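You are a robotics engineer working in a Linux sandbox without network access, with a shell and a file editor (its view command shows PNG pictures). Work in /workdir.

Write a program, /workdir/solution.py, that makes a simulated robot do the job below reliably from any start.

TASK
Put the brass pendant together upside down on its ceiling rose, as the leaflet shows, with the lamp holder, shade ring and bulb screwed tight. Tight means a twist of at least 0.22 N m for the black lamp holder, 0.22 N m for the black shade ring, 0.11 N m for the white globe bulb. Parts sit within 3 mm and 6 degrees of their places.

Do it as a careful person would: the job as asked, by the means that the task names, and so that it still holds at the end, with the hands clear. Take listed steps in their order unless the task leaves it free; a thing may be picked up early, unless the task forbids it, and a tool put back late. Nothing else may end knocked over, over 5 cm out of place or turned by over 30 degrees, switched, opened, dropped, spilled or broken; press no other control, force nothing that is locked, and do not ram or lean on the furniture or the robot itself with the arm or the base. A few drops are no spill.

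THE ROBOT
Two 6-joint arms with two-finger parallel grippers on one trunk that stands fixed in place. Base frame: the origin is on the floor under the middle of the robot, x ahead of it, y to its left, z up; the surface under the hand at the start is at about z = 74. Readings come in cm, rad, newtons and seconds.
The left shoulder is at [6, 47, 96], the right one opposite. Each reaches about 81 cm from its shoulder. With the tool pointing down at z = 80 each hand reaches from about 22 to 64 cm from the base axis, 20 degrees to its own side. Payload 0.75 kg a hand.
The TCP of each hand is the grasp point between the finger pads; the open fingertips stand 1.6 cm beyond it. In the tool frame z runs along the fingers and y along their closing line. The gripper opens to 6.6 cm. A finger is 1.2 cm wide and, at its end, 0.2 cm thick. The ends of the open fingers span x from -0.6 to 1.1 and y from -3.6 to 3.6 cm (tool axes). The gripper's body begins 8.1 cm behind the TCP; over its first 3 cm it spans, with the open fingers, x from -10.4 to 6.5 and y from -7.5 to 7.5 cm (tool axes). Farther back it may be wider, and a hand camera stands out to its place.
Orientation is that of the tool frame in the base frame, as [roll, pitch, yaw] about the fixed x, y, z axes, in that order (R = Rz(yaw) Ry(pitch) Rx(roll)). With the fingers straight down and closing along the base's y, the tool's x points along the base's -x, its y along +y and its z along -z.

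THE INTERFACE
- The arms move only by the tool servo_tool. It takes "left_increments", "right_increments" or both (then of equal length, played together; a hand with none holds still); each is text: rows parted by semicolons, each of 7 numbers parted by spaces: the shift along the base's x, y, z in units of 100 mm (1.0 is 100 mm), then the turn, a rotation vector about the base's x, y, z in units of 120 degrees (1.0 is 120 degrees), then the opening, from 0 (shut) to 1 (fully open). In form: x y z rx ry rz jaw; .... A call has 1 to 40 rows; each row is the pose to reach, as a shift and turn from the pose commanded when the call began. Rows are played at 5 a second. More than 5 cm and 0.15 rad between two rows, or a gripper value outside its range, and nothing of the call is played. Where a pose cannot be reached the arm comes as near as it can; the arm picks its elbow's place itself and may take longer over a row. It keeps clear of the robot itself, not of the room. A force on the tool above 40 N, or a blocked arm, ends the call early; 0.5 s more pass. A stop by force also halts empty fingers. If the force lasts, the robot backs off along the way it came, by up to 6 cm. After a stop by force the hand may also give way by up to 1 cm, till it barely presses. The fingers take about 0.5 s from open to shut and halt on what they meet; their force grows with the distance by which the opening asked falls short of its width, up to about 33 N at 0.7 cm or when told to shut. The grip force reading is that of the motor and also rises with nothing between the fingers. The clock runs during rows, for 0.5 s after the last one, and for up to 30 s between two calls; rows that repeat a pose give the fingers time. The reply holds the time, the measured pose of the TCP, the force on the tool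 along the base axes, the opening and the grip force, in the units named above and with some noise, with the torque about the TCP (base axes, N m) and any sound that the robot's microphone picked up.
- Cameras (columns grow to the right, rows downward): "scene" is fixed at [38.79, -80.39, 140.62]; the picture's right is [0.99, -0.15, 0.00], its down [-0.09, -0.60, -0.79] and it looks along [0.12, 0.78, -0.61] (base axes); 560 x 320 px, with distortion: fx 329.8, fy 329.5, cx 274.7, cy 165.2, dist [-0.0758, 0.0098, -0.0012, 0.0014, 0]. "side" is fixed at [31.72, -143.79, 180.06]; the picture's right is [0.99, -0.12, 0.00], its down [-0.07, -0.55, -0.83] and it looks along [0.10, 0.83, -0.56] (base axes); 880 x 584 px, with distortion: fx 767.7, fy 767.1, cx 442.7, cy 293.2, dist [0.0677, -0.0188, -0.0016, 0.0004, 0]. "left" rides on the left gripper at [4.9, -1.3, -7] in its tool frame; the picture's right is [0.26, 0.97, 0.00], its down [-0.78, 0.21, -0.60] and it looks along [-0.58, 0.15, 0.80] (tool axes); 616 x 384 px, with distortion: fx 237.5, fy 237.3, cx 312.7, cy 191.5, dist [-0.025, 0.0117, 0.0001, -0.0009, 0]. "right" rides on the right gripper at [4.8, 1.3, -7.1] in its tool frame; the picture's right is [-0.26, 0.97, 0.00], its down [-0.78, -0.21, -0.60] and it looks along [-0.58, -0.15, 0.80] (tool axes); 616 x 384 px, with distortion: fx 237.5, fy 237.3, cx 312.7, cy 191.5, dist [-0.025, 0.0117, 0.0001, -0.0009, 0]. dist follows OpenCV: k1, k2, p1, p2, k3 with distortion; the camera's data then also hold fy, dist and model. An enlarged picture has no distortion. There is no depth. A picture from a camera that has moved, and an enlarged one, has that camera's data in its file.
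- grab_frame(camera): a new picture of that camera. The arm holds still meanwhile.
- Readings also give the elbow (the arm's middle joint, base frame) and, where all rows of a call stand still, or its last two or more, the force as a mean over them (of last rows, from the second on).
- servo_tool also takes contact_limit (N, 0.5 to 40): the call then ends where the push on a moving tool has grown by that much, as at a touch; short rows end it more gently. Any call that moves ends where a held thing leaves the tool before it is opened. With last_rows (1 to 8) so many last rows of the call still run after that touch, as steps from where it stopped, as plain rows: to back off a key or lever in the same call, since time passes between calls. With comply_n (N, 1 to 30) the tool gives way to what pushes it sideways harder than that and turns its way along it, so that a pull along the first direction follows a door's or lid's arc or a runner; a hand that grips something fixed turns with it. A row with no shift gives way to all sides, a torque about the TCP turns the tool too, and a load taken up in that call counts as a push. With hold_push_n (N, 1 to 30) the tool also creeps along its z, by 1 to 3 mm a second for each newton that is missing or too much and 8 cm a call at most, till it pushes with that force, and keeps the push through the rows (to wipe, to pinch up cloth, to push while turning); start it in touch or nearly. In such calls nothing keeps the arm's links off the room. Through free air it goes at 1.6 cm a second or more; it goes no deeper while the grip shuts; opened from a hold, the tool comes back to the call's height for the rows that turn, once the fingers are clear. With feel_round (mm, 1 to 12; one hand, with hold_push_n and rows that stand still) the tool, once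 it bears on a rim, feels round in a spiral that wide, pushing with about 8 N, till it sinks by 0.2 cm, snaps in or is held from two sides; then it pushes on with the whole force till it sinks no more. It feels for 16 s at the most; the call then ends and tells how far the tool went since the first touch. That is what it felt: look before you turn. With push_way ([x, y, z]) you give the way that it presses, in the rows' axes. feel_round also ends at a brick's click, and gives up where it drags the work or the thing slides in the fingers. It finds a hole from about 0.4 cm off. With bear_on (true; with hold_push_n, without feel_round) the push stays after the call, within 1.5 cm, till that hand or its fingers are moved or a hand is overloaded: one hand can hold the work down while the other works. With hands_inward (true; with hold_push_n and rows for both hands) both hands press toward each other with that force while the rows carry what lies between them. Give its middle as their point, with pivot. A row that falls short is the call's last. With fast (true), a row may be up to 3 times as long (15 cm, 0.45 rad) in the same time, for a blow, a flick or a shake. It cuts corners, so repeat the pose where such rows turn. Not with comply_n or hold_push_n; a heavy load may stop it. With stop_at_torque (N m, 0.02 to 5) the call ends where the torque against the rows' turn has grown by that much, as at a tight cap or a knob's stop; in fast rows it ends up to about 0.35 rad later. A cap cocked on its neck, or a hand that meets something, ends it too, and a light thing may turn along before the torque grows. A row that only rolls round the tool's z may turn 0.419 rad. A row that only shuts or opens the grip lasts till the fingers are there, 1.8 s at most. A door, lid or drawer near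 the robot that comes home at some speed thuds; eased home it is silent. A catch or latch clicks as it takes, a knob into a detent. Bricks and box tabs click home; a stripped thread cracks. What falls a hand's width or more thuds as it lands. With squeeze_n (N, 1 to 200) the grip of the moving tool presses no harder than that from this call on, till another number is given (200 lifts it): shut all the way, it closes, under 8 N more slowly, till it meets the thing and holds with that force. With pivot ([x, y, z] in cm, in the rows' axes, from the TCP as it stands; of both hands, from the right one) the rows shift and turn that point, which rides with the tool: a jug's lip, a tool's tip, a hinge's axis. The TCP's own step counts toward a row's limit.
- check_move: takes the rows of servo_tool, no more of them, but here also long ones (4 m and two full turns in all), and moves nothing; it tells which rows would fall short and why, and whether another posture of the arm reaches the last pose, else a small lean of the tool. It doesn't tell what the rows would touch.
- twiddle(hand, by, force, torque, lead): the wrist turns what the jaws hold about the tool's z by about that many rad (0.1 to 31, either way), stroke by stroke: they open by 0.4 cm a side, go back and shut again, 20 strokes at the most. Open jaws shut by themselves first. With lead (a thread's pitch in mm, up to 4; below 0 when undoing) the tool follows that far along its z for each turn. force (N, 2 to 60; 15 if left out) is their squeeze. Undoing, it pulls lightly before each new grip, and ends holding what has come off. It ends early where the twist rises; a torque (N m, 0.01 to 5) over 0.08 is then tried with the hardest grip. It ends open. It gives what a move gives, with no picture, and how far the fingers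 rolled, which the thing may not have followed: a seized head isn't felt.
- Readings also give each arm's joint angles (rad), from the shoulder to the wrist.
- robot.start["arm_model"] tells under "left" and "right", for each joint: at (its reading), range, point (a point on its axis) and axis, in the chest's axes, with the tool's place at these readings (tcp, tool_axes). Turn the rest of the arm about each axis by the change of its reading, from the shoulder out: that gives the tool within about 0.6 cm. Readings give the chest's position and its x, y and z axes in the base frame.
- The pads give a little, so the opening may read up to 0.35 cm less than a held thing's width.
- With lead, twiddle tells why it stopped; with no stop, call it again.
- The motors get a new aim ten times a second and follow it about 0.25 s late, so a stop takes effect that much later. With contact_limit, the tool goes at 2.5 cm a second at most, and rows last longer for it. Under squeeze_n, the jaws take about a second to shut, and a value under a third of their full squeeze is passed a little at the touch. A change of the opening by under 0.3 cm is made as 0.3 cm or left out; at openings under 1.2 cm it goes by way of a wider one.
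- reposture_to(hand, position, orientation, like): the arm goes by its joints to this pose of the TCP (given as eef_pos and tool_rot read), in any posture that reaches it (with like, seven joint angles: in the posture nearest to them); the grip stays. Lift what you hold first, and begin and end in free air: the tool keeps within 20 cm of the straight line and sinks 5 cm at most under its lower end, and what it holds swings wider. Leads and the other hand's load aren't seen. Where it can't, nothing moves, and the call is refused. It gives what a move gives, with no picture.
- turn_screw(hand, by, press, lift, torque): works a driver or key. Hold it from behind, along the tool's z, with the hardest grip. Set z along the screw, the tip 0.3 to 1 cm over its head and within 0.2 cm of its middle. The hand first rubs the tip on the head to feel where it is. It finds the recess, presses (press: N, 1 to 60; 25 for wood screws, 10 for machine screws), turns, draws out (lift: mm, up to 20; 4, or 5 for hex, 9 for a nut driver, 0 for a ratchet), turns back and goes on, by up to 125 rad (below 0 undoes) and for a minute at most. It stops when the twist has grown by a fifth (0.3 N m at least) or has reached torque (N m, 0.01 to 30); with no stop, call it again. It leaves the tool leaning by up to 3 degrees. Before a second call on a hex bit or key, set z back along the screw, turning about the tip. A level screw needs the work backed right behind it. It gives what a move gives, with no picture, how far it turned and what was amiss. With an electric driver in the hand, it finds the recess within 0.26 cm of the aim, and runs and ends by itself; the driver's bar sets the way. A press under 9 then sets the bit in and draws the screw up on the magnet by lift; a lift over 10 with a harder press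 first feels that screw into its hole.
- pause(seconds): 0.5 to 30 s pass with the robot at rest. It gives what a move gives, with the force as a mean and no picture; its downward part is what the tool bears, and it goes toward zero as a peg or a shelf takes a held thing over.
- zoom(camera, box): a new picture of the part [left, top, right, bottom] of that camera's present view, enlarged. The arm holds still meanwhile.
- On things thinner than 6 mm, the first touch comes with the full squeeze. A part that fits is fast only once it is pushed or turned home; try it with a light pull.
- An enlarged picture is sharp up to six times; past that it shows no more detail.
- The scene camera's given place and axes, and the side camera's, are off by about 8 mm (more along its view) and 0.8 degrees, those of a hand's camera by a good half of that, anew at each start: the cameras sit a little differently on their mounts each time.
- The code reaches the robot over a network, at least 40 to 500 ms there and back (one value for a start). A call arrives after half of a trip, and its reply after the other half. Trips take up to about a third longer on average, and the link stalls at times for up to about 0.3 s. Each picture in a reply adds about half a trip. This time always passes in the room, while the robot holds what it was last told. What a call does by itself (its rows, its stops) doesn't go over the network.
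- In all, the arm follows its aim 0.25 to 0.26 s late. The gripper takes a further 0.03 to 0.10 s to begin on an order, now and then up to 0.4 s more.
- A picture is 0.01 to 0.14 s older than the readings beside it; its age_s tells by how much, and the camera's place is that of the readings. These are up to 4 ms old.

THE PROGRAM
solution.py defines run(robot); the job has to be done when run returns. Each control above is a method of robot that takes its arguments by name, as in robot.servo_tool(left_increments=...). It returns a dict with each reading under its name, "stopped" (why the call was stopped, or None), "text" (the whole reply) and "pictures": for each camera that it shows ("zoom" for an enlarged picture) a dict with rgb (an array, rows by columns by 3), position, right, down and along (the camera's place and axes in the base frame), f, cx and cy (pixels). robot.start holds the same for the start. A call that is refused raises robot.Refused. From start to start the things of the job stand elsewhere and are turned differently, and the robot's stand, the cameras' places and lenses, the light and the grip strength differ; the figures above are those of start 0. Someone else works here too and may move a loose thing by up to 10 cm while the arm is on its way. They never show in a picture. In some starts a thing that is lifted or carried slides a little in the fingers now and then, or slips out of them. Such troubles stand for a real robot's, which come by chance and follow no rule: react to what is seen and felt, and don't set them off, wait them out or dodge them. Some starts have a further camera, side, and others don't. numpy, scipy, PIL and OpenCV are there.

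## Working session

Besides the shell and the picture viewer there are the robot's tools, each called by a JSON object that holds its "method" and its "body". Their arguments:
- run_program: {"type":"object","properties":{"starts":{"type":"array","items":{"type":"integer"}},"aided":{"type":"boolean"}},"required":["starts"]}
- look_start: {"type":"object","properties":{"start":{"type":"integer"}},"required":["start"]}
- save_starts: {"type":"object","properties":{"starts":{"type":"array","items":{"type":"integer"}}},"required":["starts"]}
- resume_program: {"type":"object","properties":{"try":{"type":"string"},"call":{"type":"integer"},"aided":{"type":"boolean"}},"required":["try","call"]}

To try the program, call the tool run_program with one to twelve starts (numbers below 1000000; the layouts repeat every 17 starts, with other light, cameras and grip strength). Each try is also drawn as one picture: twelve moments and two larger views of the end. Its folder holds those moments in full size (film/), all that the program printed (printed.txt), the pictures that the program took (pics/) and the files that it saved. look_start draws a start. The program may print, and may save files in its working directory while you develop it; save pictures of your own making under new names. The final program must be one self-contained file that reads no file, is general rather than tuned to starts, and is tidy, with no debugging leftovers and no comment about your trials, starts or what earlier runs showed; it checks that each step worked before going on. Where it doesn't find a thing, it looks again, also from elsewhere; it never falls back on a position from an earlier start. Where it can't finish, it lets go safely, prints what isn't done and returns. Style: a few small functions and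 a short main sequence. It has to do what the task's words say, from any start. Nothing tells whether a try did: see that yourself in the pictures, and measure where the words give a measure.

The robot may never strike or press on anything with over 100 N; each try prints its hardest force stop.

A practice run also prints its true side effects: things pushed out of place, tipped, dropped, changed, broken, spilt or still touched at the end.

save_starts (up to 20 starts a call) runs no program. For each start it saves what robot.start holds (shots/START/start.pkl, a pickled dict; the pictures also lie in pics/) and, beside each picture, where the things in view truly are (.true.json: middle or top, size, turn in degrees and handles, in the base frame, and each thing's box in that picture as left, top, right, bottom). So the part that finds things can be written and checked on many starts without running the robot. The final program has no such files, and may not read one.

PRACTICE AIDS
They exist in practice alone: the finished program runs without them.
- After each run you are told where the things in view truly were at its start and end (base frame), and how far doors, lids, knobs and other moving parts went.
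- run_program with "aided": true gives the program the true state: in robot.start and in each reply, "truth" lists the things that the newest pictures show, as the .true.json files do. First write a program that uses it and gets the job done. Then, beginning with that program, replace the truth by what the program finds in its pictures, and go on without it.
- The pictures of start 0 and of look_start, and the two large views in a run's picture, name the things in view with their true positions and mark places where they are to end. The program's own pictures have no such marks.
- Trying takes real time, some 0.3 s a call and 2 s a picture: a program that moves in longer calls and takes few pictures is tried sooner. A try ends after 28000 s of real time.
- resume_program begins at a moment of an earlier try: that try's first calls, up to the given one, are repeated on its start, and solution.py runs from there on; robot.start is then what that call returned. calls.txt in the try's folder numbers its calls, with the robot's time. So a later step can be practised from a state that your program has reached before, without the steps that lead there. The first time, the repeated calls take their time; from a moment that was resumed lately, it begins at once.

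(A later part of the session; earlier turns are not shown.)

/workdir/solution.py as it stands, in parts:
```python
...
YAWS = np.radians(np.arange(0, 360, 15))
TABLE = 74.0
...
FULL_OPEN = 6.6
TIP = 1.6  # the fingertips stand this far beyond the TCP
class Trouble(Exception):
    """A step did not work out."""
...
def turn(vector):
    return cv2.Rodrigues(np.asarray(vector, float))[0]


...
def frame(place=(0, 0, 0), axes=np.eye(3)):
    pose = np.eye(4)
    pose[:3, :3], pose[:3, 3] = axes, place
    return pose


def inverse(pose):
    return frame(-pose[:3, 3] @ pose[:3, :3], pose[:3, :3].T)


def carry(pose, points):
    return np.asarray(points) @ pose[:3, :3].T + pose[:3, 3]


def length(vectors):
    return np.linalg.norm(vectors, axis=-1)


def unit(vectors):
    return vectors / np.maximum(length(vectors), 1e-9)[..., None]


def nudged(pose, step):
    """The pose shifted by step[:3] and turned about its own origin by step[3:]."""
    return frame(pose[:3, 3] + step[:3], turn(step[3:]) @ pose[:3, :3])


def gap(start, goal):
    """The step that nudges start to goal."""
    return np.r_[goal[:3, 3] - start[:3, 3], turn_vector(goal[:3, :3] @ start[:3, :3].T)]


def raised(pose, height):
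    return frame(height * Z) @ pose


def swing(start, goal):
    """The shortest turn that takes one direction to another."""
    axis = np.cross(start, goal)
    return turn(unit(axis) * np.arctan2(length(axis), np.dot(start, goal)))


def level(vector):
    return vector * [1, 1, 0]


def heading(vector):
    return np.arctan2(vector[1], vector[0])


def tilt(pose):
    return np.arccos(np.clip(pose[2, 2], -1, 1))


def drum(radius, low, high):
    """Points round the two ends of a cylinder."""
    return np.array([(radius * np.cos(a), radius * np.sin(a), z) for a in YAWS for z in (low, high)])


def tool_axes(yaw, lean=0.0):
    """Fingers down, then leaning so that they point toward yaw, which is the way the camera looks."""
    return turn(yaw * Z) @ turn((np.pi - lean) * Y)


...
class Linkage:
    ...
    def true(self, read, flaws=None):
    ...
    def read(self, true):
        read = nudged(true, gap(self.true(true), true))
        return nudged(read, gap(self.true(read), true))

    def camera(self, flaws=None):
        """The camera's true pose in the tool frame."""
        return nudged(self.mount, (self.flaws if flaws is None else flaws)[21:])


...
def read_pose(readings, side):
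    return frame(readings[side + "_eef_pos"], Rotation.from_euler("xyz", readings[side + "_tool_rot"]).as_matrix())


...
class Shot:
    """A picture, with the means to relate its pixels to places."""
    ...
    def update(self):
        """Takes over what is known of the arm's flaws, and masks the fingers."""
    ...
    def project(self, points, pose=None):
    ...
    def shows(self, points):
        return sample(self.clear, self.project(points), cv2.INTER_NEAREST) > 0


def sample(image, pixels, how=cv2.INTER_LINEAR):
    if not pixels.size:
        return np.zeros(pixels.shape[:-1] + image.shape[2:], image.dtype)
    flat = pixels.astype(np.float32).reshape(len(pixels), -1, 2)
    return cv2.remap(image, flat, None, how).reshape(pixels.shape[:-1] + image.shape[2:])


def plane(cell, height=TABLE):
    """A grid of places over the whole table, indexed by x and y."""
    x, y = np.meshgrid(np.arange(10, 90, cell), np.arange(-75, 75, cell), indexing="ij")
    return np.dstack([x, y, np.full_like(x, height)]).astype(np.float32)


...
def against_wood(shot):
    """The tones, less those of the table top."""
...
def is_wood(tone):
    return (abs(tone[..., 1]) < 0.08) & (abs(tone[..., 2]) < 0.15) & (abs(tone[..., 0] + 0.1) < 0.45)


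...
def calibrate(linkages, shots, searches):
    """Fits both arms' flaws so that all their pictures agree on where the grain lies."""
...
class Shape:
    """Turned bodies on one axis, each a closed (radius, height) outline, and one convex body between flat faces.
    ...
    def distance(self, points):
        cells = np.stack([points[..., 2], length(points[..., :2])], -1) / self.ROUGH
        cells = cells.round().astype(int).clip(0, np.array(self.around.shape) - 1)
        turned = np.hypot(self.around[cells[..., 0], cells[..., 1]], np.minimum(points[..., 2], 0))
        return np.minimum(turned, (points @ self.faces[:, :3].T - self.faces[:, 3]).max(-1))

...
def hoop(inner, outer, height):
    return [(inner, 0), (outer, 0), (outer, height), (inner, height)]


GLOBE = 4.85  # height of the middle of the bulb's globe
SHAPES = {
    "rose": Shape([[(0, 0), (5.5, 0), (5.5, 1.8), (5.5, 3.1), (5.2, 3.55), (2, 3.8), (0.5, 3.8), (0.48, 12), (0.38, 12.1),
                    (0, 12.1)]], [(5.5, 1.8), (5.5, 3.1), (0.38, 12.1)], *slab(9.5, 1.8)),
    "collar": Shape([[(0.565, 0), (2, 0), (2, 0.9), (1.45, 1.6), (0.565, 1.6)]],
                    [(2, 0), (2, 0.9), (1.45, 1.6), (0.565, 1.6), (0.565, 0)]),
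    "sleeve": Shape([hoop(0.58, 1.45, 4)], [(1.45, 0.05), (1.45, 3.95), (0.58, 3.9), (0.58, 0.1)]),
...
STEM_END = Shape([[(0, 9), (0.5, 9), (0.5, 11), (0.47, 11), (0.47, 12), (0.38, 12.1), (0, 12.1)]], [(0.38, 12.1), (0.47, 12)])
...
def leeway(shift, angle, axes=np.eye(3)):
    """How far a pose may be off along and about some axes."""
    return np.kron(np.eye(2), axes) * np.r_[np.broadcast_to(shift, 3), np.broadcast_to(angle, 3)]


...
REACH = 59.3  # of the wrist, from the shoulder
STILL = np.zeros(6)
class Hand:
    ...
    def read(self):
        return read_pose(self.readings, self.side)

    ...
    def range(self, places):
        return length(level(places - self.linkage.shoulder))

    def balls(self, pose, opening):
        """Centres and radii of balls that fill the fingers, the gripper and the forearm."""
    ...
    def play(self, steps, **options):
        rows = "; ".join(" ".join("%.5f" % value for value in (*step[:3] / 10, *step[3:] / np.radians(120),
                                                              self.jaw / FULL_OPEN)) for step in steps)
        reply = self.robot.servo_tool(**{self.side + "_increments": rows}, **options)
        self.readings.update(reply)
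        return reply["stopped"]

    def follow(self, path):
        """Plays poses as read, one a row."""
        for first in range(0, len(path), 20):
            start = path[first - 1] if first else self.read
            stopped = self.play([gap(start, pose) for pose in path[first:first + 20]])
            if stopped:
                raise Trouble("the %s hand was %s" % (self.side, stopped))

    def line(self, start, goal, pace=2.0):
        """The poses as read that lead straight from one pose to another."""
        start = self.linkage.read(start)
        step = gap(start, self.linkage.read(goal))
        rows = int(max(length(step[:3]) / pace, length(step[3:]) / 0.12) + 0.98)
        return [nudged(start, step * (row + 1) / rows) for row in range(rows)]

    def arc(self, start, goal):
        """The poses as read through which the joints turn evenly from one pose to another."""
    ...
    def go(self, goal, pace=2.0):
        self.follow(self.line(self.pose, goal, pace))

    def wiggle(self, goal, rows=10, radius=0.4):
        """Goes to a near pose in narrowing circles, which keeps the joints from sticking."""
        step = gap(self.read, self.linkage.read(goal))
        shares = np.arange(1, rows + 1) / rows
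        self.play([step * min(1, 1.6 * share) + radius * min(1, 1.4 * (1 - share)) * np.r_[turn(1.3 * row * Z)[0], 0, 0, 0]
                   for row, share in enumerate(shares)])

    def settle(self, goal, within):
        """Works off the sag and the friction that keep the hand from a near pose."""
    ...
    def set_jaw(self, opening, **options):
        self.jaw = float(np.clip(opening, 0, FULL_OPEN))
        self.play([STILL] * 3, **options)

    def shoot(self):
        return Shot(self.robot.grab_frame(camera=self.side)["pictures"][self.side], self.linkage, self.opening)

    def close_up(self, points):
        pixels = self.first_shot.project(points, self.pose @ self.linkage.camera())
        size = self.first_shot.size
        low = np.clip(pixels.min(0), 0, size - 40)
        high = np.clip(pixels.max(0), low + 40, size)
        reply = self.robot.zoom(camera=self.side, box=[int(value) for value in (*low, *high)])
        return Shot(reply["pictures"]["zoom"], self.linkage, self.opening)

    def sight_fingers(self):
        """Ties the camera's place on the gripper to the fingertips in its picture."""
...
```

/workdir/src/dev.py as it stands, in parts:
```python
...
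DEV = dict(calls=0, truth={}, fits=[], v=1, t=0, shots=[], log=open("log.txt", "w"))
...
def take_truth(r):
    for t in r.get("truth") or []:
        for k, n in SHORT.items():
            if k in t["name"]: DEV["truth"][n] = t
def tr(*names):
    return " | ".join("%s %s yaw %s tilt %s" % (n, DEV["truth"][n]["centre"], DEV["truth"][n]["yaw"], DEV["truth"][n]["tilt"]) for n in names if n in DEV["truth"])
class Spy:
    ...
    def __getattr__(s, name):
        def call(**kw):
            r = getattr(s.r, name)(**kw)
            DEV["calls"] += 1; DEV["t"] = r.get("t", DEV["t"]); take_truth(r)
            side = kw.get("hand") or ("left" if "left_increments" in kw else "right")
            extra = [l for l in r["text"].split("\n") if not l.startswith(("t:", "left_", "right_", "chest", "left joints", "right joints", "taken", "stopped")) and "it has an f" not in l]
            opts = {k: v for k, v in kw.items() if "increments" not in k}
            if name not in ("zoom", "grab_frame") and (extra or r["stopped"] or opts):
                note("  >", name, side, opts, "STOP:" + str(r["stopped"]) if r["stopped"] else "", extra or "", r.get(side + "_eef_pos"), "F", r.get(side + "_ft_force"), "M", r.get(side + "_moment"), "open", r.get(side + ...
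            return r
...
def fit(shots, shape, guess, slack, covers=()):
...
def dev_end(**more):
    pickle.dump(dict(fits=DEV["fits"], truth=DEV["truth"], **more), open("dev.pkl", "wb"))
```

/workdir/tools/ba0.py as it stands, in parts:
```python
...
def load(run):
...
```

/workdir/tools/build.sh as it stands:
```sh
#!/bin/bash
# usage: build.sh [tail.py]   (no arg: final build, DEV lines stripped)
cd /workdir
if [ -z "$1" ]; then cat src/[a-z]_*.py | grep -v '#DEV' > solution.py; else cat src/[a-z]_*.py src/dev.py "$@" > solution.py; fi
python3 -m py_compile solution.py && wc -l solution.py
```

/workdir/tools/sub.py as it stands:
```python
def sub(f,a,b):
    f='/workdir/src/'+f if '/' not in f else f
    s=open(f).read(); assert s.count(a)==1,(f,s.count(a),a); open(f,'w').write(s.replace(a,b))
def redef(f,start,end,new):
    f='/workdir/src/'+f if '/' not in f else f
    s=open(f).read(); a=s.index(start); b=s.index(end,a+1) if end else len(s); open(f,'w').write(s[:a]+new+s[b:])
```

```bash
cd /workdir; cat > src/g_plan.py <<'E'
# ---------------------------------------------------------------- what stands where, and planning round it

# Width and height of the grip, how far up the pads it lies, then over the table: top of what takes the part, its seat.
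Part = namedtuple("Part", "width grip depth mouth seat")
PARTS = {
    "collar": Part(4.0, 0.6, 0.45, 12.1, 3.8),
    "sleeve": Part(2.9, 2.4, 0.7, 12.1, 5.4),
    "boss": Part(5.4, 1.05, 0.6, 12.1, 9.4),
    "holder": Part(3.9, 3.0, 0.8, 12.1, 11.0),
    "shade": Part(0.2, 3.3, 0.8, 15.6, 12.2),
    "washer": Part(5.4, 0.5, 0.4, 15.6, 12.4),
    "ring": Part(5.4, 0.65, 0.45, 15.6, 13.2),
    "bulb": Part(4.5, GLOBE, 1.1, 15.6, 13.9),
    "rose": Part(1.0, 5.4, 0.8, None, None),
}
ORDER = list(PARTS)[:-1]
TWISTS = {"holder": 0.22, "ring": 0.22, "bulb": 0.11}
RIM, RIM_SLOPE = 8.1, np.radians(19)  # radius of the shade's wall where it is gripped, and its angle from upright
LEANS = np.radians([0, 12, -12, 22, -22, 31, -31, 40, 50, 60])
HOVER = 4.0
PLATFORM = Shape(faces=[(*X, 16.0), (*Z, 88.0)])
ARM_FOOT = Shape([hoop(0, 7.5, 15)])


class Bench:
    def __init__(self, hands):
        self.hands = hands
        self.things, self.built = {}, []
        self.room = None  # per cell of the table's map, how far its edge or the nearest strange thing is

    def on_stem(self, height):
        return raised(self.things["rose"], height)

    def move_rose(self, pose):
        step = pose @ inverse(self.things["rose"])
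        for name in ["rose"] + self.built:
            self.things[name] = step @ self.things[name]

    def solids(self, ignoring=()):
        return [(SHAPES[name], pose) for name, pose in self.things.items() if name not in ignoring]

    def clearance(self, points, ignoring=()):
        robot = [(PLATFORM, frame())] + [(ARM_FOOT, frame(hand.linkage.shoulder - 10 * Z)) for hand in self.hands]
        return np.min([shape.distance(carry(inverse(pose), points)) for shape, pose in self.solids(ignoring) + robot], 0)

    def effort(self, hand, pose, opening, ignoring):
        """How awkward it is to come down to a pose; infinite if the arm cannot, or would touch something."""
        strain = hand.strain(pose)
        if strain < np.inf:
            strain += hand.strain(raised(pose, HOVER))
        if strain == np.inf:
            return strain
        centres, radii = hand.balls(pose, opening)
        bulk = radii > 1
        spare = self.clearance(centres + np.arange(0, 16, 2)[:, None, None] * Z, ignoring) - radii - 0.5 * bulk
        spare = min(spare.min(), (centres[:, 2] - TABLE - radii)[bulk].min())
        return strain / 2 + 3 * max(0, 1.5 - spare) ** 2 if spare > 0.2 else np.inf

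    def grasps(self, hand, name):
        """The ways for a hand to take a thing, easiest first, each with its effort."""
        ignoring = [name] + (self.built if name == "rose" else [])
        options = [(self.effort(hand, tool, ready_opening(name), ignoring) + 4 * (np.pi - tilt(tool)) ** 2, tool)
                   for tool in grasp_poses(name, self.things[name])]
        return sorted((option for option in options if option[0] < np.inf), key=lambda option: option[0])

    def mounting(self, hand, name, hold):
        """The easiest way to bring a held part onto the stem: its effort, and the tool's pose at the mouth."""
        part = PARTS[name]
        options = []
        for yaw in YAWS:
            tool = self.on_stem(part.mouth) @ frame(axes=turn(yaw * Z)) @ inverse(hold)
            effort = self.effort(hand, raised(tool, part.seat - part.mouth), loose_opening(name), set(ORDER) - {"shade"} | {name})
            options.append((effort + hand.strain(raised(tool, HOVER)), tool))
        return min(options, key=lambda option: option[0])

    def mounting_grasp(self, hand, name):
        """The best grasp from which a part can go straight onto the stem, and the effort of both."""
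        best, tried = (np.inf, None), set()
        for effort, tool in self.grasps(hand, name):
            hold = inverse(tool) @ self.things[name]
            kind = tuple(hold[:3, 2].round(1))
            if kind not in tried and effort < best[0] and hold[2, 2] < -0.5:
                tried.add(kind)
                effort += self.mounting(hand, name, hold)[0] + 6 * (np.pi - tilt(hold)) ** 2
                best = min(best, (effort, tool), key=lambda option: option[0])
        return best

    def spots(self, name, margin):
        """Places on the table's top with that much room for a thing, and how far the other things are from each."""
        places = plane(MAP_CELL)[::3, ::3][self.room[::3, ::3] > margin]
        return places, np.minimum(self.clearance(places + Z, [name]), self.clearance(places + 4 * Z, [name]))

    def route(self, hand, goal):
        """Poses as read that lead up, across and down to a goal, by the way that leaves the most room."""
        cargo = np.zeros((0, 3))
        if hand.load:
            cargo = carry(hand.hold, drum(SHAPES[hand.load].radius, 0, SHAPES[hand.load].height))
        ceiling = max(pose[2, 3] + shape.height for shape, pose in self.solids([hand.load])) + 2.5

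        def aloft(pose, reach=REACH - 0.3, extra=0):
            centres, radii = hand.balls(pose, hand.opening)
            lowest = np.r_[(centres[:, 2] - radii)[:-9], carry(pose, cargo)[:, 2]].min()
            pose = raised(pose, max(0, ceiling + extra - lowest))
            wrist = hand.linkage.wrist(hand.linkage.read(pose))
            excess = length(wrist[:2]) - np.sqrt(max(reach ** 2 - wrist[2] ** 2, 400))
            return frame(-max(excess, 0) * unit(level(wrist))) @ pose

        def spare(read):
            pose = hand.linkage.true(read)
            centres, radii = hand.balls(pose, hand.opening)
            points = np.vstack([centres, carry(pose, cargo)])
            return (self.clearance(points, [hand.load]) - np.r_[radii, np.zeros(len(cargo))]).min()

        ways = []
        for detour in ((), (48, 0), (38, 0), (45, 7), (38, 12)):
            stops = [aloft(hand.pose), aloft(hand.pose, *detour), aloft(goal, *detour), aloft(goal)]
            across = hand.line(*stops[:2]) + hand.arc(*stops[1:3]) + hand.line(*stops[2:])
            ways.append((min(map(spare, across)), across))
            if ways[-1][0] > 2:
                break
        across = max(ways, key=lambda way: way[0])[1]
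        note('   route', [round(way[0], 1) for way in ways], v=2)  #DEV
        return hand.line(hand.pose, stops[0]) + across + hand.line(stops[-1], goal)


def ready_opening(name):
    return min(FULL_OPEN, PARTS[name].width + 3.0)


def loose_opening(name):
    return min(FULL_OPEN, PARTS[name].width + 1.8)


def pinch(name, spot, axes, floor):
    """The tool's pose with the pads round a spot and the fingertips above a floor."""
    pose = frame(spot - axes @ (0.25, 0, TIP - PARTS[name].depth), axes)
    lowest = carry(pose, [(-0.2, 0, TIP), (0.85, 0, TIP)])[:, 2].min()
    return raised(pose, max(0, floor + 0.12 - lowest))


def grasp_poses(name, pose):
    spot = carry(pose, PARTS[name].grip * Z)
    for yaw, lean in itertools.product(YAWS + heading(pose[:3, 2]), LEANS):
        axes = tool_axes(yaw, lean)
        if name == "shade":
            for outward in (axes[:, 1], -axes[:, 1]):
                yield pinch(name, spot + RIM * outward, turn(RIM_SLOPE * np.cross(Z, outward)) @ axes, TABLE)
        elif abs(axes[:, 1] @ pose[:3, 2]) < 0.3:
            yield pinch(name, spot, axes, TABLE)


E
cat > src/h_find.py <<'E'
# ---------------------------------------------------------------- finding the things on the table

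MAP_CELL = 0.4


def top_view(shots, height):
    """The tones against the wood, as seen from above on a plane that high over the table."""
    grid = plane(MAP_CELL, TABLE + height)
    total, weights = 0, 1e-12
    for shot in shots:
        rays = grid - shot.pose[:3, 3]
        weight = ((rays[..., 2] / length(rays) ** 2) ** 2 * shot.shows(grid))[..., None]
        total, weights = total + weight * sample(against_wood(shot), shot.project(grid)), weights + weight
    return (total / weights).astype(np.float32)


def table_room(shots, bench):
    """Per cell, how far it is to the table's edge or to anything on it that is not a known thing."""
    known = bench.clearance(plane(MAP_CELL, TABLE + 2), ["leaflet"]) < 4
    wood = cv2.medianBlur(is_wood(top_view(shots, 0)).astype(np.uint8), 7)
    outline = max(cv2.findContours(wood, cv2.RETR_EXTERNAL, cv2.CHAIN_APPROX_SIMPLE)[0], key=cv2.contourArea)
    top = cv2.fillConvexPoly(np.zeros_like(wood), cv2.convexHull(outline), 1)
    return cv2.distanceTransform(top & (wood | known), cv2.DIST_L2, 5) * MAP_CELL


E
cat > src/i_handle.py <<'E'
# ---------------------------------------------------------------- taking things and putting them down

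ON_TABLE = leeway([0.4, 0.4, 0.1], [1e-4, 1e-4, 0.06])
SURE = 0.45  # share of a shape's edges that a picture has to bear out


def pose_for(hand, x, y, z, yaw, lean):
    """A pose given for the left hand, mirrored for the right."""
    return frame((x, y * hand.sign, z), tool_axes(np.radians(yaw) * hand.sign, np.radians(lean)))


def park(bench, hand):
    home = pose_for(hand, 29, 42, 104, 0, 0)
    if length(gap(hand.pose, home)[:3]) > 5:
        hand.follow(bench.route(hand, home))


def travel(bench, hand, goal):
    for other in bench.hands:
        if other is not hand:
            park(bench, other)
    hand.follow(bench.route(hand, goal))


def sight(hand, shape, guess, slack, covers=(), margin=1.2, low=0):
    """Looks closely for a shape; gives its pose, and how sure that is."""
    shot = hand.close_up(carry(guess, drum(shape.radius + margin, low - margin / 2, shape.height + margin / 2)))
    pose, sure = fit([shot], shape, guess, slack, covers)
    note('  sight', sure, gap(guess, pose)[:3], np.degrees(gap(guess, pose)[3:]))  #DEV
    return pose, sure


def sight_thing(bench, hand, name, slack=ON_TABLE):
    covers = bench.solids([name, hand.load]) + ([(SHAPES[hand.load], hand.pose @ hand.hold)] if hand.load else [])
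    pose, sure = sight(hand, SHAPES[name], bench.things[name], slack, covers, 6 if name == "rose" else 1.2)
    if sure < SURE:
        raise Trouble("the %s is not where it was" % name)
    if name == "rose":
        bench.move_rose(pose)
    bench.things[name] = pose
    check(name, pose)  #DEV


def sight_load(hand):
    """Measures how the held part sits in the fingers."""
    name, tool = hand.load, hand.pose
    if abs(hand.opening + 0.15 - PARTS[name].width) > 0.6:
        raise Trouble("the fingers do not hold the %s" % name)
    slack = leeway([0.2, 0.1, 0.2], [0.06 if name == "shade" else 0.03, 0.08, 0.03], tool[:3, :3])
    slack[:3, 3:] = np.cross(slack[3:, 3:].T, carry(tool, hand.hold[:3, 3]) - carry(tool, Z)).T
    pose, sure = sight(hand, SHAPES[name], tool @ hand.hold, slack, margin=0.7)
    if sure < SURE:
        raise Trouble("the %s does not sit in the fingers as it should" % name)
    hand.hold = inverse(tool) @ pose
    note('  hold', hand.hold[:3, 3], np.degrees(np.arcsin(hand.hold[:2, 2])), hand.opening); check(name, pose)  #DEV


def close_on(bench, hand, name, tool):
    """Goes over a thing, looks where it is now, and shuts the fingers on it."""
    note('TAKE', name, hand.side, tool[:3, 3], 'z', tool[:3, 2], 'x', tool[:3, 0])  #DEV
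    hand.jaw = ready_opening(name)
    travel(bench, hand, raised(tool, HOVER))
    before = bench.things[name]
    sight_thing(bench, hand, name)
    grip = PARTS[name].grip * Z
    tool = frame(carry(bench.things[name], grip) - carry(before, grip)) @ tool
    hand.go(raised(tool, 1.5))
    hand.settle(raised(tool, 1.0), 0.25)
    hand.wiggle(tool, 7, 0.25)
    hand.settle(tool, 0.2)
    hand.set_jaw(0, squeeze_n=200)
    hand.load, hand.hold = name, inverse(hand.pose) @ bench.things[name]


def take(bench, hand, name, tool):
    close_on(bench, hand, name, tool)
    hand.go(raised(hand.pose, 3), 1.0)
    sight_load(hand)


def let_go(bench, hand):
    name = hand.load
    bench.things[name] = hand.pose @ hand.hold
    hand.set_jaw(loose_opening(name))
    hand.load = None
    hand.go(raised(hand.pose, HOVER), 1.0)


def holding(hand, pose, like):
    """The tool's pose, turned as little as may be from another, that puts its load on the axis of a pose."""
    axes = swing(like[:3, :3] @ hand.hold[:3, 2], pose[:3, 2]) @ like[:3, :3]
    return frame(pose[:3, 3] - axes @ hand.hold[:3, 3], axes)


def set_down(bench, hand, pose):
    name = hand.load
    travel(bench, hand, raised(pose @ inverse(hand.hold), 2.5))
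    sight_load(hand)
    tool = holding(hand, pose, hand.pose)
    hand.settle(raised(tool, 1.2), 0.4)
    hand.wiggle(raised(tool, -0.15), 7, 0.25)
    let_go(bench, hand)
    bench.things[name] = frame(level(bench.things[name][:3, 3] - pose[:3, 3])) @ pose
    sight_thing(bench, hand, name)


def handy_place(bench, hand, builder, name, hold, taken):
    """Where a hand can set a part down so that the builder has it easy, away from some places that are taken."""
    was, shape = bench.things[name], SHAPES[name]
    middle = level(carry(was, shape.height / 2 * Z))
    size = length(level(carry(was, drum(shape.radius, 0, shape.height))) - middle).max()
    places, spare = bench.spots(name, size + 1)
    for pose in taken:
        spare = np.minimum(spare, SHAPES["rose"].distance(carry(inverse(pose), places)))
    stack = length(places - [bench.things["rose"], *taken][-1][:3, 3])
    costs = (np.maximum(builder.range(places) - 50, 0) ** 2 + 0.5 * np.maximum(hand.range(places) - 52, 0) ** 2
             + 20 * np.maximum(size + 4 - spare, 0) ** 2 + 3 * np.maximum(size + 17 - stack, 0) ** 2
             + 3 * np.maximum(28 - places[:, 0], 0) ** 2 + 0.2 * length(level(places) - middle))
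    best = (np.inf, None)
    for rank in range(12):
        costs[spare < size + 1.5] = np.inf
        if costs.min() == np.inf or best[0] < 3 + rank:
            break
        place = places[costs.argmin()]
        costs[length(places - place) < 4] = np.inf
        poses = [frame(level(place), turn(yaw * Z)) @ frame(-middle) @ was for yaw in YAWS]
        options = [(bench.effort(hand, pose @ inverse(hold), loose_opening(name), [name]), pose) for pose in poses]
        for effort, pose in sorted(options, key=lambda option: option[0])[:1 if tilt(was) < 0.3 else 24:2]:
            if effort < best[0]:
                bench.things[name] = pose
                best = min(best, (effort + bench.mounting_grasp(builder, name)[0], pose), key=lambda option: option[0])
        bench.things[name] = was
    note('  handy', hand.side, best[0], None if best[1] is None else best[1][:3, 3])  #DEV
    return best[1]


def pass_on(bench, builder, name, taken=()):
    """Moves a part, with whichever hand gets at it best, to where the builder has it easy."""
    options = [(*option, hand) for hand in bench.hands for option in bench.grasps(hand, name)]
    tried = set()
    for _, tool, hand in sorted(options, key=lambda option: option[0]):
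        kind = (hand, round(tool[2, 0], 1))
        if kind not in tried:
            tried.add(kind)
            place = handy_place(bench, hand, builder, name, inverse(tool) @ bench.things[name], taken)
            if place is not None:
                take(bench, hand, name, tool)
                set_down(bench, hand, place)
                return True
    return False


E
cat > src/j_build.py <<'E'
# ---------------------------------------------------------------- building the pendant

WORK_RANGE = 52.0  # from the shoulder, within which the upright hand can screw on top of the stem


def rose_track(bench, builder):
    """The poses through which the rose is best drawn into the builder's range, and the parts that lie in its way."""
    rose = bench.things["rose"]
    places = bench.spots("rose", 8.5)[0]
    places = places[(abs(builder.range(places) - WORK_RANGE + 5) < 4) & (places[:, 0] > 31)]
    others = {name: carry(pose, drum(SHAPES[name].radius + 1.5, 0, SHAPES[name].height)) * [1, 1, 0] + TABLE * Z
              for name, pose in bench.things.items() if name not in ["rose", "leaflet"] + bench.built}
    options = []
    for place in places:
        way = level(place - rose[:3, 3])
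        track = [frame(way * share) @ rose for share in np.linspace(0.25, 1, 4)]
        spare = {name: [SHAPES["rose"].distance(carry(inverse(pose), points)).min() for pose in [rose] + track]
                 for name, points in others.items()}
        blockers = [name for name, gaps in spare.items() if min(gaps[1:]) < min(0.3, gaps[0] - 0.2)]
        crowding = sum(max(0, 2.5 - gaps[-1]) for gaps in spare.values())
        cost = sum({"block": np.inf, "shade": 60}.get(name, 20) for name in blockers) + length(way) + 1.5 * crowding
        options.append((cost + 0.7 * builder.range(place), track, blockers))
    cost, track, blockers = min(options, key=lambda option: option[0], default=(np.inf, None, None))
    if cost == np.inf:
        raise Trouble("there is no room for the rose within reach")
    note('  track', track[-1][:3, 3], blockers)  #DEV
    return track, blockers


def draw_rose_near(bench, builder):
    """Slides the rose by its stem to where the builder can work on it from above."""
    for _ in range(6):
        if builder.range(bench.things["rose"][:3, 3]) < WORK_RANGE + 1:
            return
        track, blockers = rose_track(bench, builder)
        if blockers:
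            if not pass_on(bench, builder, blockers[0], track):
                raise Trouble("the %s lies in the way of the rose" % blockers[0])
        else:
            slide_rose(bench, track[-1][:3, 3] - bench.things["rose"][:3, 3])
    raise Trouble("the rose does not come within reach")


def slide_rose(bench, way):
    ignoring = ["rose"] + bench.built
    options = [(effort + bench.effort(hand, frame(way * share) @ tool, ready_opening("rose"), ignoring) - 20 * share,
                hand, tool, share)
               for hand in bench.hands for effort, tool in bench.grasps(hand, "rose") for share in (1, 0.6, 0.3)]
    effort, hand, tool, share = min(options, key=lambda option: option[0], default=(np.inf, None, None, None))
    if effort == np.inf:
        raise Trouble("no hand gets at the rose")
    close_on(bench, hand, "rose", tool)
    start = hand.pose
    hand.go(frame(way * share) @ start, 0.6)
    note('  slid', hand.readings[hand.side + '_ft_force'], hand.opening, tr('rose'))  #DEV
    hand.go(frame(-0.5 * unit(way)) @ hand.pose)
    bench.move_rose(frame(level(gap(start, hand.pose)[:3])) @ bench.things["rose"])
    hand.load = None
    hand.set_jaw(ready_opening("rose"))
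    hand.go(raised(hand.pose, 9))
    sight_thing(bench, hand, "rose", leeway([0.5, 0.5, 0.1], [1e-4, 1e-4, 0.15]))


def sight_mouth(bench, hand, covers):
    """Refines the rose's place by a close look at the end of the stem, or at the holder once that is on it."""
    shape, pose, low = STEM_END, bench.things["rose"], 10
    if "holder" in bench.built:
        shape, pose, low = SHAPES["holder"], bench.things["holder"], 3
    found, sure = sight(hand, shape, pose, leeway([0.12, 0.12, 0.05], 1e-4), covers, 0.8, low)
    if sure > 0.3:
        bench.move_rose(found @ inverse(pose) @ bench.things["rose"])
    check("rose", bench.things["rose"])  #DEV


def line_up(bench, hand):
    """Brings the held part over the stem, after a look past it; gives the tool's pose with the part at the mouth."""
    name = hand.load
    effort, tool = bench.mounting(hand, name, hand.hold)
    if effort == np.inf:
        raise Trouble("the %s cannot go onto the stem as it is held" % name)
    aside = -(3.3 + 5 * max(0, tool[2, 0])) * unit(level(tool[:3, 0]))
    if name == "shade":
        aside = 0.2 * level((tool @ hand.linkage.camera() - tool @ hand.hold)[:3, 3])
    travel(bench, hand, frame(aside + 3 * Z) @ tool)
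    hand.settle(frame(aside + 3 * Z) @ tool, 0.5)
    sight_load(hand)
    if name != "shade" and "shade" not in bench.built:
        sight_thing(bench, hand, "rose")
    sight_mouth(bench, hand, bench.solids([name, "rose", "holder"]) + [(SHAPES[name], hand.pose @ hand.hold)])
    return holding(hand, bench.on_stem(PARTS[name].mouth), tool)


def slip_on(bench, hand):
    """Lowers the held part onto the stem, feeling for the way in if need be, and lets go of it."""
    name, part = hand.load, PARTS[hand.load]
    note('MOUNT', name)  #DEV
    tool = line_up(bench, hand)

    def depth():
        note('  depth', (hand.pose @ hand.hold)[:3, 3] - bench.on_stem(part.mouth)[:3, 3], hand.readings[hand.side + '_ft_force'], tr(name, 'rose'))  #DEV
        return bench.on_stem(part.mouth)[2, 3] - (hand.pose @ hand.hold)[2, 3]

    hand.go(raised(tool, 1.5))
    hand.settle(raised(tool, 0.7), 0.09)
    depth(); side(tool)  #DEV
    hand.wiggle(raised(tool, -0.9), 20, 0.3)
    if depth() < 0.35 and name != "shade":
        hand.play([STILL] * 3, hold_push_n=5, feel_round=4, push_way=[0, 0, -1])
    side(tool)  #DEV
    if depth() < 0.35:
        raise Trouble("the %s does not go on" % name)
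    if name not in TWISTS or name == "ring":
        seated = raised(tool, part.seat - part.mouth + 0.15)
        hand.wiggle(seated, 8 + int(3 * length(gap(hand.pose, seated)[:3])), 0.25)
    depth()  #DEV
    let_go(bench, hand)
    side(tool)  #DEV
    bench.built.append(name)
    bench.things[name] = bench.on_stem(part.seat + (0.3 if name in TWISTS else 0))
    sight_thing(bench, hand, name, leeway([0.2, 0.2, 0.3], 0.02))


def fetch(bench, builder, name):
    """Gets a part into the builder's fingers, held so that it can go onto the stem."""
    effort, tool = bench.mounting_grasp(builder, name)
    note('FETCH', name, effort)  #DEV
    if effort > (12 if name == "bulb" else 5) and pass_on(bench, builder, name):
        effort, tool = bench.mounting_grasp(builder, name)
    if tool is None:
        raise Trouble("no hand gets at the %s" % name)
    take(bench, builder, name, tool)


def over_part(bench, hand, name):
    part = PARTS[name]
    spot = carry(bench.things[name], (part.grip + TIP - part.depth) * Z)
    tool = frame(spot, tool_axes(heading(spot - hand.linkage.shoulder)))
    hand.jaw = ready_opening(name)
    travel(bench, hand, raised(tool, 3))
    sight_thing(bench, hand, name, leeway([0.2, 0.2, 0.2], 0.02))
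    tool[:3, 3] = carry(bench.things[name], part.grip * Z) + (TIP - part.depth) * Z
    hand.go(raised(tool, 1))
    hand.settle(tool, 0.1)


def screw(bench, hand, name):
    note('SCREW', name)  #DEV
    over_part(bench, hand, name)
    for _ in range(4):
        reply = hand.robot.twiddle(hand=hand.side, by=31, force=12, torque=TWISTS[name] * 1.3, lead=1.0)
        hand.readings.update(reply)
        note(tr(name, 'rose')); side(hand.pose)  #DEV
        if reply["stopped"] and "room" not in reply["stopped"]:
            break
    hand.set_jaw(FULL_OPEN)
    hand.go(raised(hand.pose, HOVER))


E
cat > exp/base.py <<'E'
SURVEY = [(30, 10, 103, 0, 0), (44, 10, 96, -35, 20), (44, 16, 99, -130, 0), (52, 28, 98, 0, 0), (52, 36, 98, 140, 0), (42, 40, 90, 70, 0),
          (50, 40, 90, 0, 30), (42, 44, 90, -100, 0), (36, 32, 94, -60, -20), (29, 42, 104, 0, 0)]
def check(name, pose):
    t = DEV["truth"].get(name)
    c = carry(pose, SHAPES[name].height / 2 * Z)
    if t: note("    vs truth", name, c - t["centre"], "tilt %.1f/%s" % (np.degrees(tilt(pose)), t["tilt"]))
    else: note("    at", name, c, "tilt %.1f" % np.degrees(tilt(pose)))
def side(pose, half=9):
    robot = DEV["robot"]; cam = DEV["cam"]
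    if not cam: return
    s = Shot(dict(cam[1], rgb=np.zeros(cam[2], np.uint8))); uv = s.project(pose[:3, 3] - 2 * Z + drum(half, -half * .5, half * .5))
    lo, hi = np.clip(uv.min(0), 0, s.size - 30), np.clip(uv.max(0), 30, s.size)
    r = robot.zoom(camera=cam[0], box=[int(v) for v in (*lo, *hi)])
    cv2.imwrite("side_%04d.jpg" % DEV["calls"], np.asarray(r["pictures"]["zoom"]["rgb"], np.uint8)[..., ::-1])
def true_things():
    W = {}
    for n, t in DEV["truth"].items():
        R = turn(np.radians(t["yaw"]) * Z)
        W[n] = frame([*t["centre"][:2], TABLE], R)
        if n == "leaflet":
            R = turn(np.radians(t["yaw"] + 90) * Z); W[n] = frame(W[n][:3, 3] - 9.65 * R[:, 0], R)
        if n == "bulb":
            R = R @ turn(np.radians(78) * X); W[n] = frame(t["centre"] - 3.55 * R[:, 2], R)
    return W
def setup(robot):
    robot = DEV["robot"] = Spy(robot); readings = dict(robot.start)
    c = "side" if "side" in robot.start["pictures"] else "scene"; d = robot.start["pictures"][c]
    DEV["cam"] = (c, {k: v for k, v in d.items() if k != "rgb"}, np.shape(d["rgb"]))
    hands = [Hand(robot, s, readings) for s in ("left", "right")]
    shots = [h.first_shot for h in hands]
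    hands[1].follow(hands[1].arc(hands[1].pose, pose_for(hands[1], *SURVEY[-1])))
    for h in hands:
        for s in SURVEY:
            path = h.arc(h.pose, pose_for(h, *s)); h.follow(path + path[-1:] * 2)
            shots.append(h.shoot())
    calibrate([h.linkage for h in hands], shots, (44,))
    for h in hands: h.sight_fingers()
    calibrate([h.linkage for h in hands], shots, (6,))
    bench = Bench(hands); W = bench.things = true_things()
    for n, g in W.items():
        if n == "leaflet": continue
        pts = carry(g, drum(SHAPES[n].radius, 0, SHAPES[n].height))
        ss = sorted(shots, key=lambda s: -s.shows(pts).mean() ** 3 / length(s.pose[:3, 3] - g[:3, 3]))[:4]
        c = level(carry(g, 3.55 * Z))
        W[n], q = max((fit(ss, SHAPES[n], frame(c, turn(a * Z)) @ frame(-c) @ g, leeway([.2, .2, .1], [1e-4, 1e-4, .03])) for a in (YAWS[::6] if n == "bulb" else [0])), key=lambda o: o[1])
        note(n, q, gap(g, W[n]))
    bench.room = table_room(shots, bench)
    return bench
def save(bench):
    hs = bench.hands
    st = dict(flaws=[h.linkage.flaws for h in hs], links=[(h.linkage.shoulder, h.linkage.mount) for h in hs], things=dict(bench.things), built=list(bench.built),
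              room=bench.room.astype(np.float16), hands=[(h.jaw, h.load, h.hold) for h in hs], cam=DEV["cam"])
    DEV.setdefault("saves", {})[DEV["calls"]] = st
    note("SAVED")
    return st
def restore(robot):
    st = STATE; robot = DEV["robot"] = Spy(robot); DEV["cam"] = st["cam"]; DEV["calls"] = st["call"]
    readings = dict(robot.start)
    for s in ("left", "right"): robot.start["pictures"].update(robot.grab_frame(camera=s)["pictures"])
    hands = [Hand(robot, s, readings) for s in ("left", "right")]
    for h, f, l, o in zip(hands, st["flaws"], st["links"], st["hands"]):
        h.linkage.flaws = f; h.linkage.shoulder, h.linkage.mount = l; h.jaw, h.load, h.hold = o
    bench = Bench(hands); bench.things, bench.built, bench.room = st["things"], st["built"], st["room"].astype(float)
    return bench
E
cat > tools/state.py <<'E'
import sys,pickle,zlib
d=pickle.load(open(f'/workdir/runs/{sys.argv[1]}/dev.pkl','rb'))['saves']
if len(sys.argv)<3: print({k:(v['built'][-1:],[h[1] for h in v['hands']]) for k,v in d.items()}); sys.exit()
s=d[int(sys.argv[2])]; s['call']=int(sys.argv[2])
open('/workdir/exp/state.py','w').write('import zlib\nSTATE = pickle.loads(zlib.decompress(%r))\n'%zlib.compress(pickle.dumps(s)))
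E
cat > exp/e6.py <<'E'
def run(robot):
    bench = restore(robot) if "STATE" in globals() else setup(robot); R = bench.hands[1]
    try:
        save(bench); draw_rose_near(bench, R)
        for n in ORDER:
            if n not in bench.built:
                if R.load != n: save(bench); fetch(bench, R, n)
                save(bench); slip_on(bench, R)
            if n in TWISTS and n == bench.built[-1]: save(bench); screw(bench, R, n)
    except Exception as e:
        import traceback; note(traceback.format_exc()[-900:], v=0)
    finally:
        dev_end(**save(bench), saves=DEV["saves"])
E
python3 - <<'E'
exec(open('/workdir/tools/sub.py').read())
sub('dev.py','''if not l.startswith(("t:", "left_", "right_", "chest", "left joints", "right joints", "taken"))''','''if not l.startswith(("t:", "left_", "right_", "chest", "left joints", "right joints", "taken", "stopped"))''')
E
tools/build.sh exp/base.py exp/e6.py
cat > tools/plantest.py <<'E'
# dry-run of the planner on the true layouts, with a fake robot that goes where it is told
import sys,os,json,glob,pickle,time
os.chdir('/workdir/tmp')
exec(open('/workdir/solution.py').read())
V=len(sys.argv)>2
def note(*a,v=1):
    if V and v<2 or str(a[0]).strip() in('track',) or (str(a[0]).strip()=='route' and max(a[1])<1.5): print('     ',*a)
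check=side=lambda *a:None
def sight(hand,shape,guess,*a,**k): return guess,1.0
class Fake:
    def __init__(s,st): s.start=st; s.r={k:v for k,v in st.items()}
    def servo_tool(s,**k):
        sd='left' if 'left_increments' in k else 'right'
        rows=np.array([[float(x) for x in r.split()] for r in k[sd+'_increments'].split(';')])
        P=[nudged(read_pose(s.r,sd),np.r_[v[:3]*10,v[3:6]*np.radians(120)]) for v in np.vstack([np.zeros(7),rows])]
        for a,b in zip(P,P[1:]):
            g=gap(a,b); assert length(g[:3])<5 and length(g[3:])<.15 and len(rows)<=40,g
        p=P[-1]; s.r[sd+'_eef_pos']=p[:3,3]; s.r[sd+'_tool_rot']=Rotation.from_matrix(p[:3,:3]).as_euler('xyz')
        s.r[sd+'_opening']=rows[-1,6]*6.6 or s.w; return s.r
    def twiddle(s,**k): return dict(s.r,stopped='x')
_co=close_on
def close_on(bench,hand,name,tool):
    hand.robot.w=PARTS[name].width; print(' %s:%s%d'%(name[:4],hand.side[0].upper(),round(-np.degrees(np.arcsin(tool[2,0])))),end='',flush=True); _co(bench,hand,name,tool)
for n in eval(sys.argv[1]):
    st=pickle.load(open(f'/workdir/shots/{n}/start.pkl','rb')); DEV['truth'].clear()
    for f in glob.glob(f'/workdir/shots/{n}/pics/*.true.json'): take_truth(dict(truth=json.load(open(f))['things']))
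    robot=Fake(st); rd=dict(st); hands=[Hand(robot,s,rd) for s in('left','right')]; bench=Bench(hands); bench.things=true_things()
    G=plane(MAP_CELL); bench.room=np.minimum(G[...,0]-(bench.things['rose'][0,3]-23),60-abs(G[...,1]))
    t=time.time(); print(n,sorted(set(SHAPES)-set(bench.things)) or '',end='')
    try:
        R=hands[1]; draw_rose_near(bench,R)
        for name in ORDER:
            if name in bench.things:
                fetch(bench,R,name); slip_on(bench,R)
                if name in TWISTS: over_part(bench,R,name)
    except Trouble as e: print(' TROUBLE',e,end='')
    print('  %.0fs'%(time.time()-t))
E
timeout 550 python3 tools/plantest.py "range(17)" 2>&1 | tail -60
```

```text
1261 solution.py
0 ['leaflet']        track [ 42.4 -11.4  74. ] ['washer']
 wash:R0        track [ 43.6 -12.6  74. ] []
 rose:R22 coll:L0 coll:R22 slee:L0 slee:R0 boss:R0 hold:L0 hold:R0 shad:R0 TROUBLE no hand gets at the washer  99s
1 ['leaflet'] coll:L0 coll:R-12 slee:R22 boss:R22 hold:L0 hold:R0 shad:R0 TROUBLE no hand gets at the washer  106s
2 ['leaflet'] coll:R12 coll:R-12 slee:L22 slee:R0 boss:L50 boss:R0 hold:R0 shad:R0 TROUBLE no hand gets at the washer  120s
3 ['leaflet']        track [ 46.  -16.2  74. ] []
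 rose:R0 coll:L31 coll:R-12 slee:R0 boss:R22 hold:R22 shad:R0 TROUBLE no hand gets at the washer  128s
4 ['leaflet']        track [ 47.2 -18.6  74. ] []
 rose:R0 coll:L31 coll:R-12 slee:R12 boss:L0 boss:R0 hold:R22 shad:R0
```

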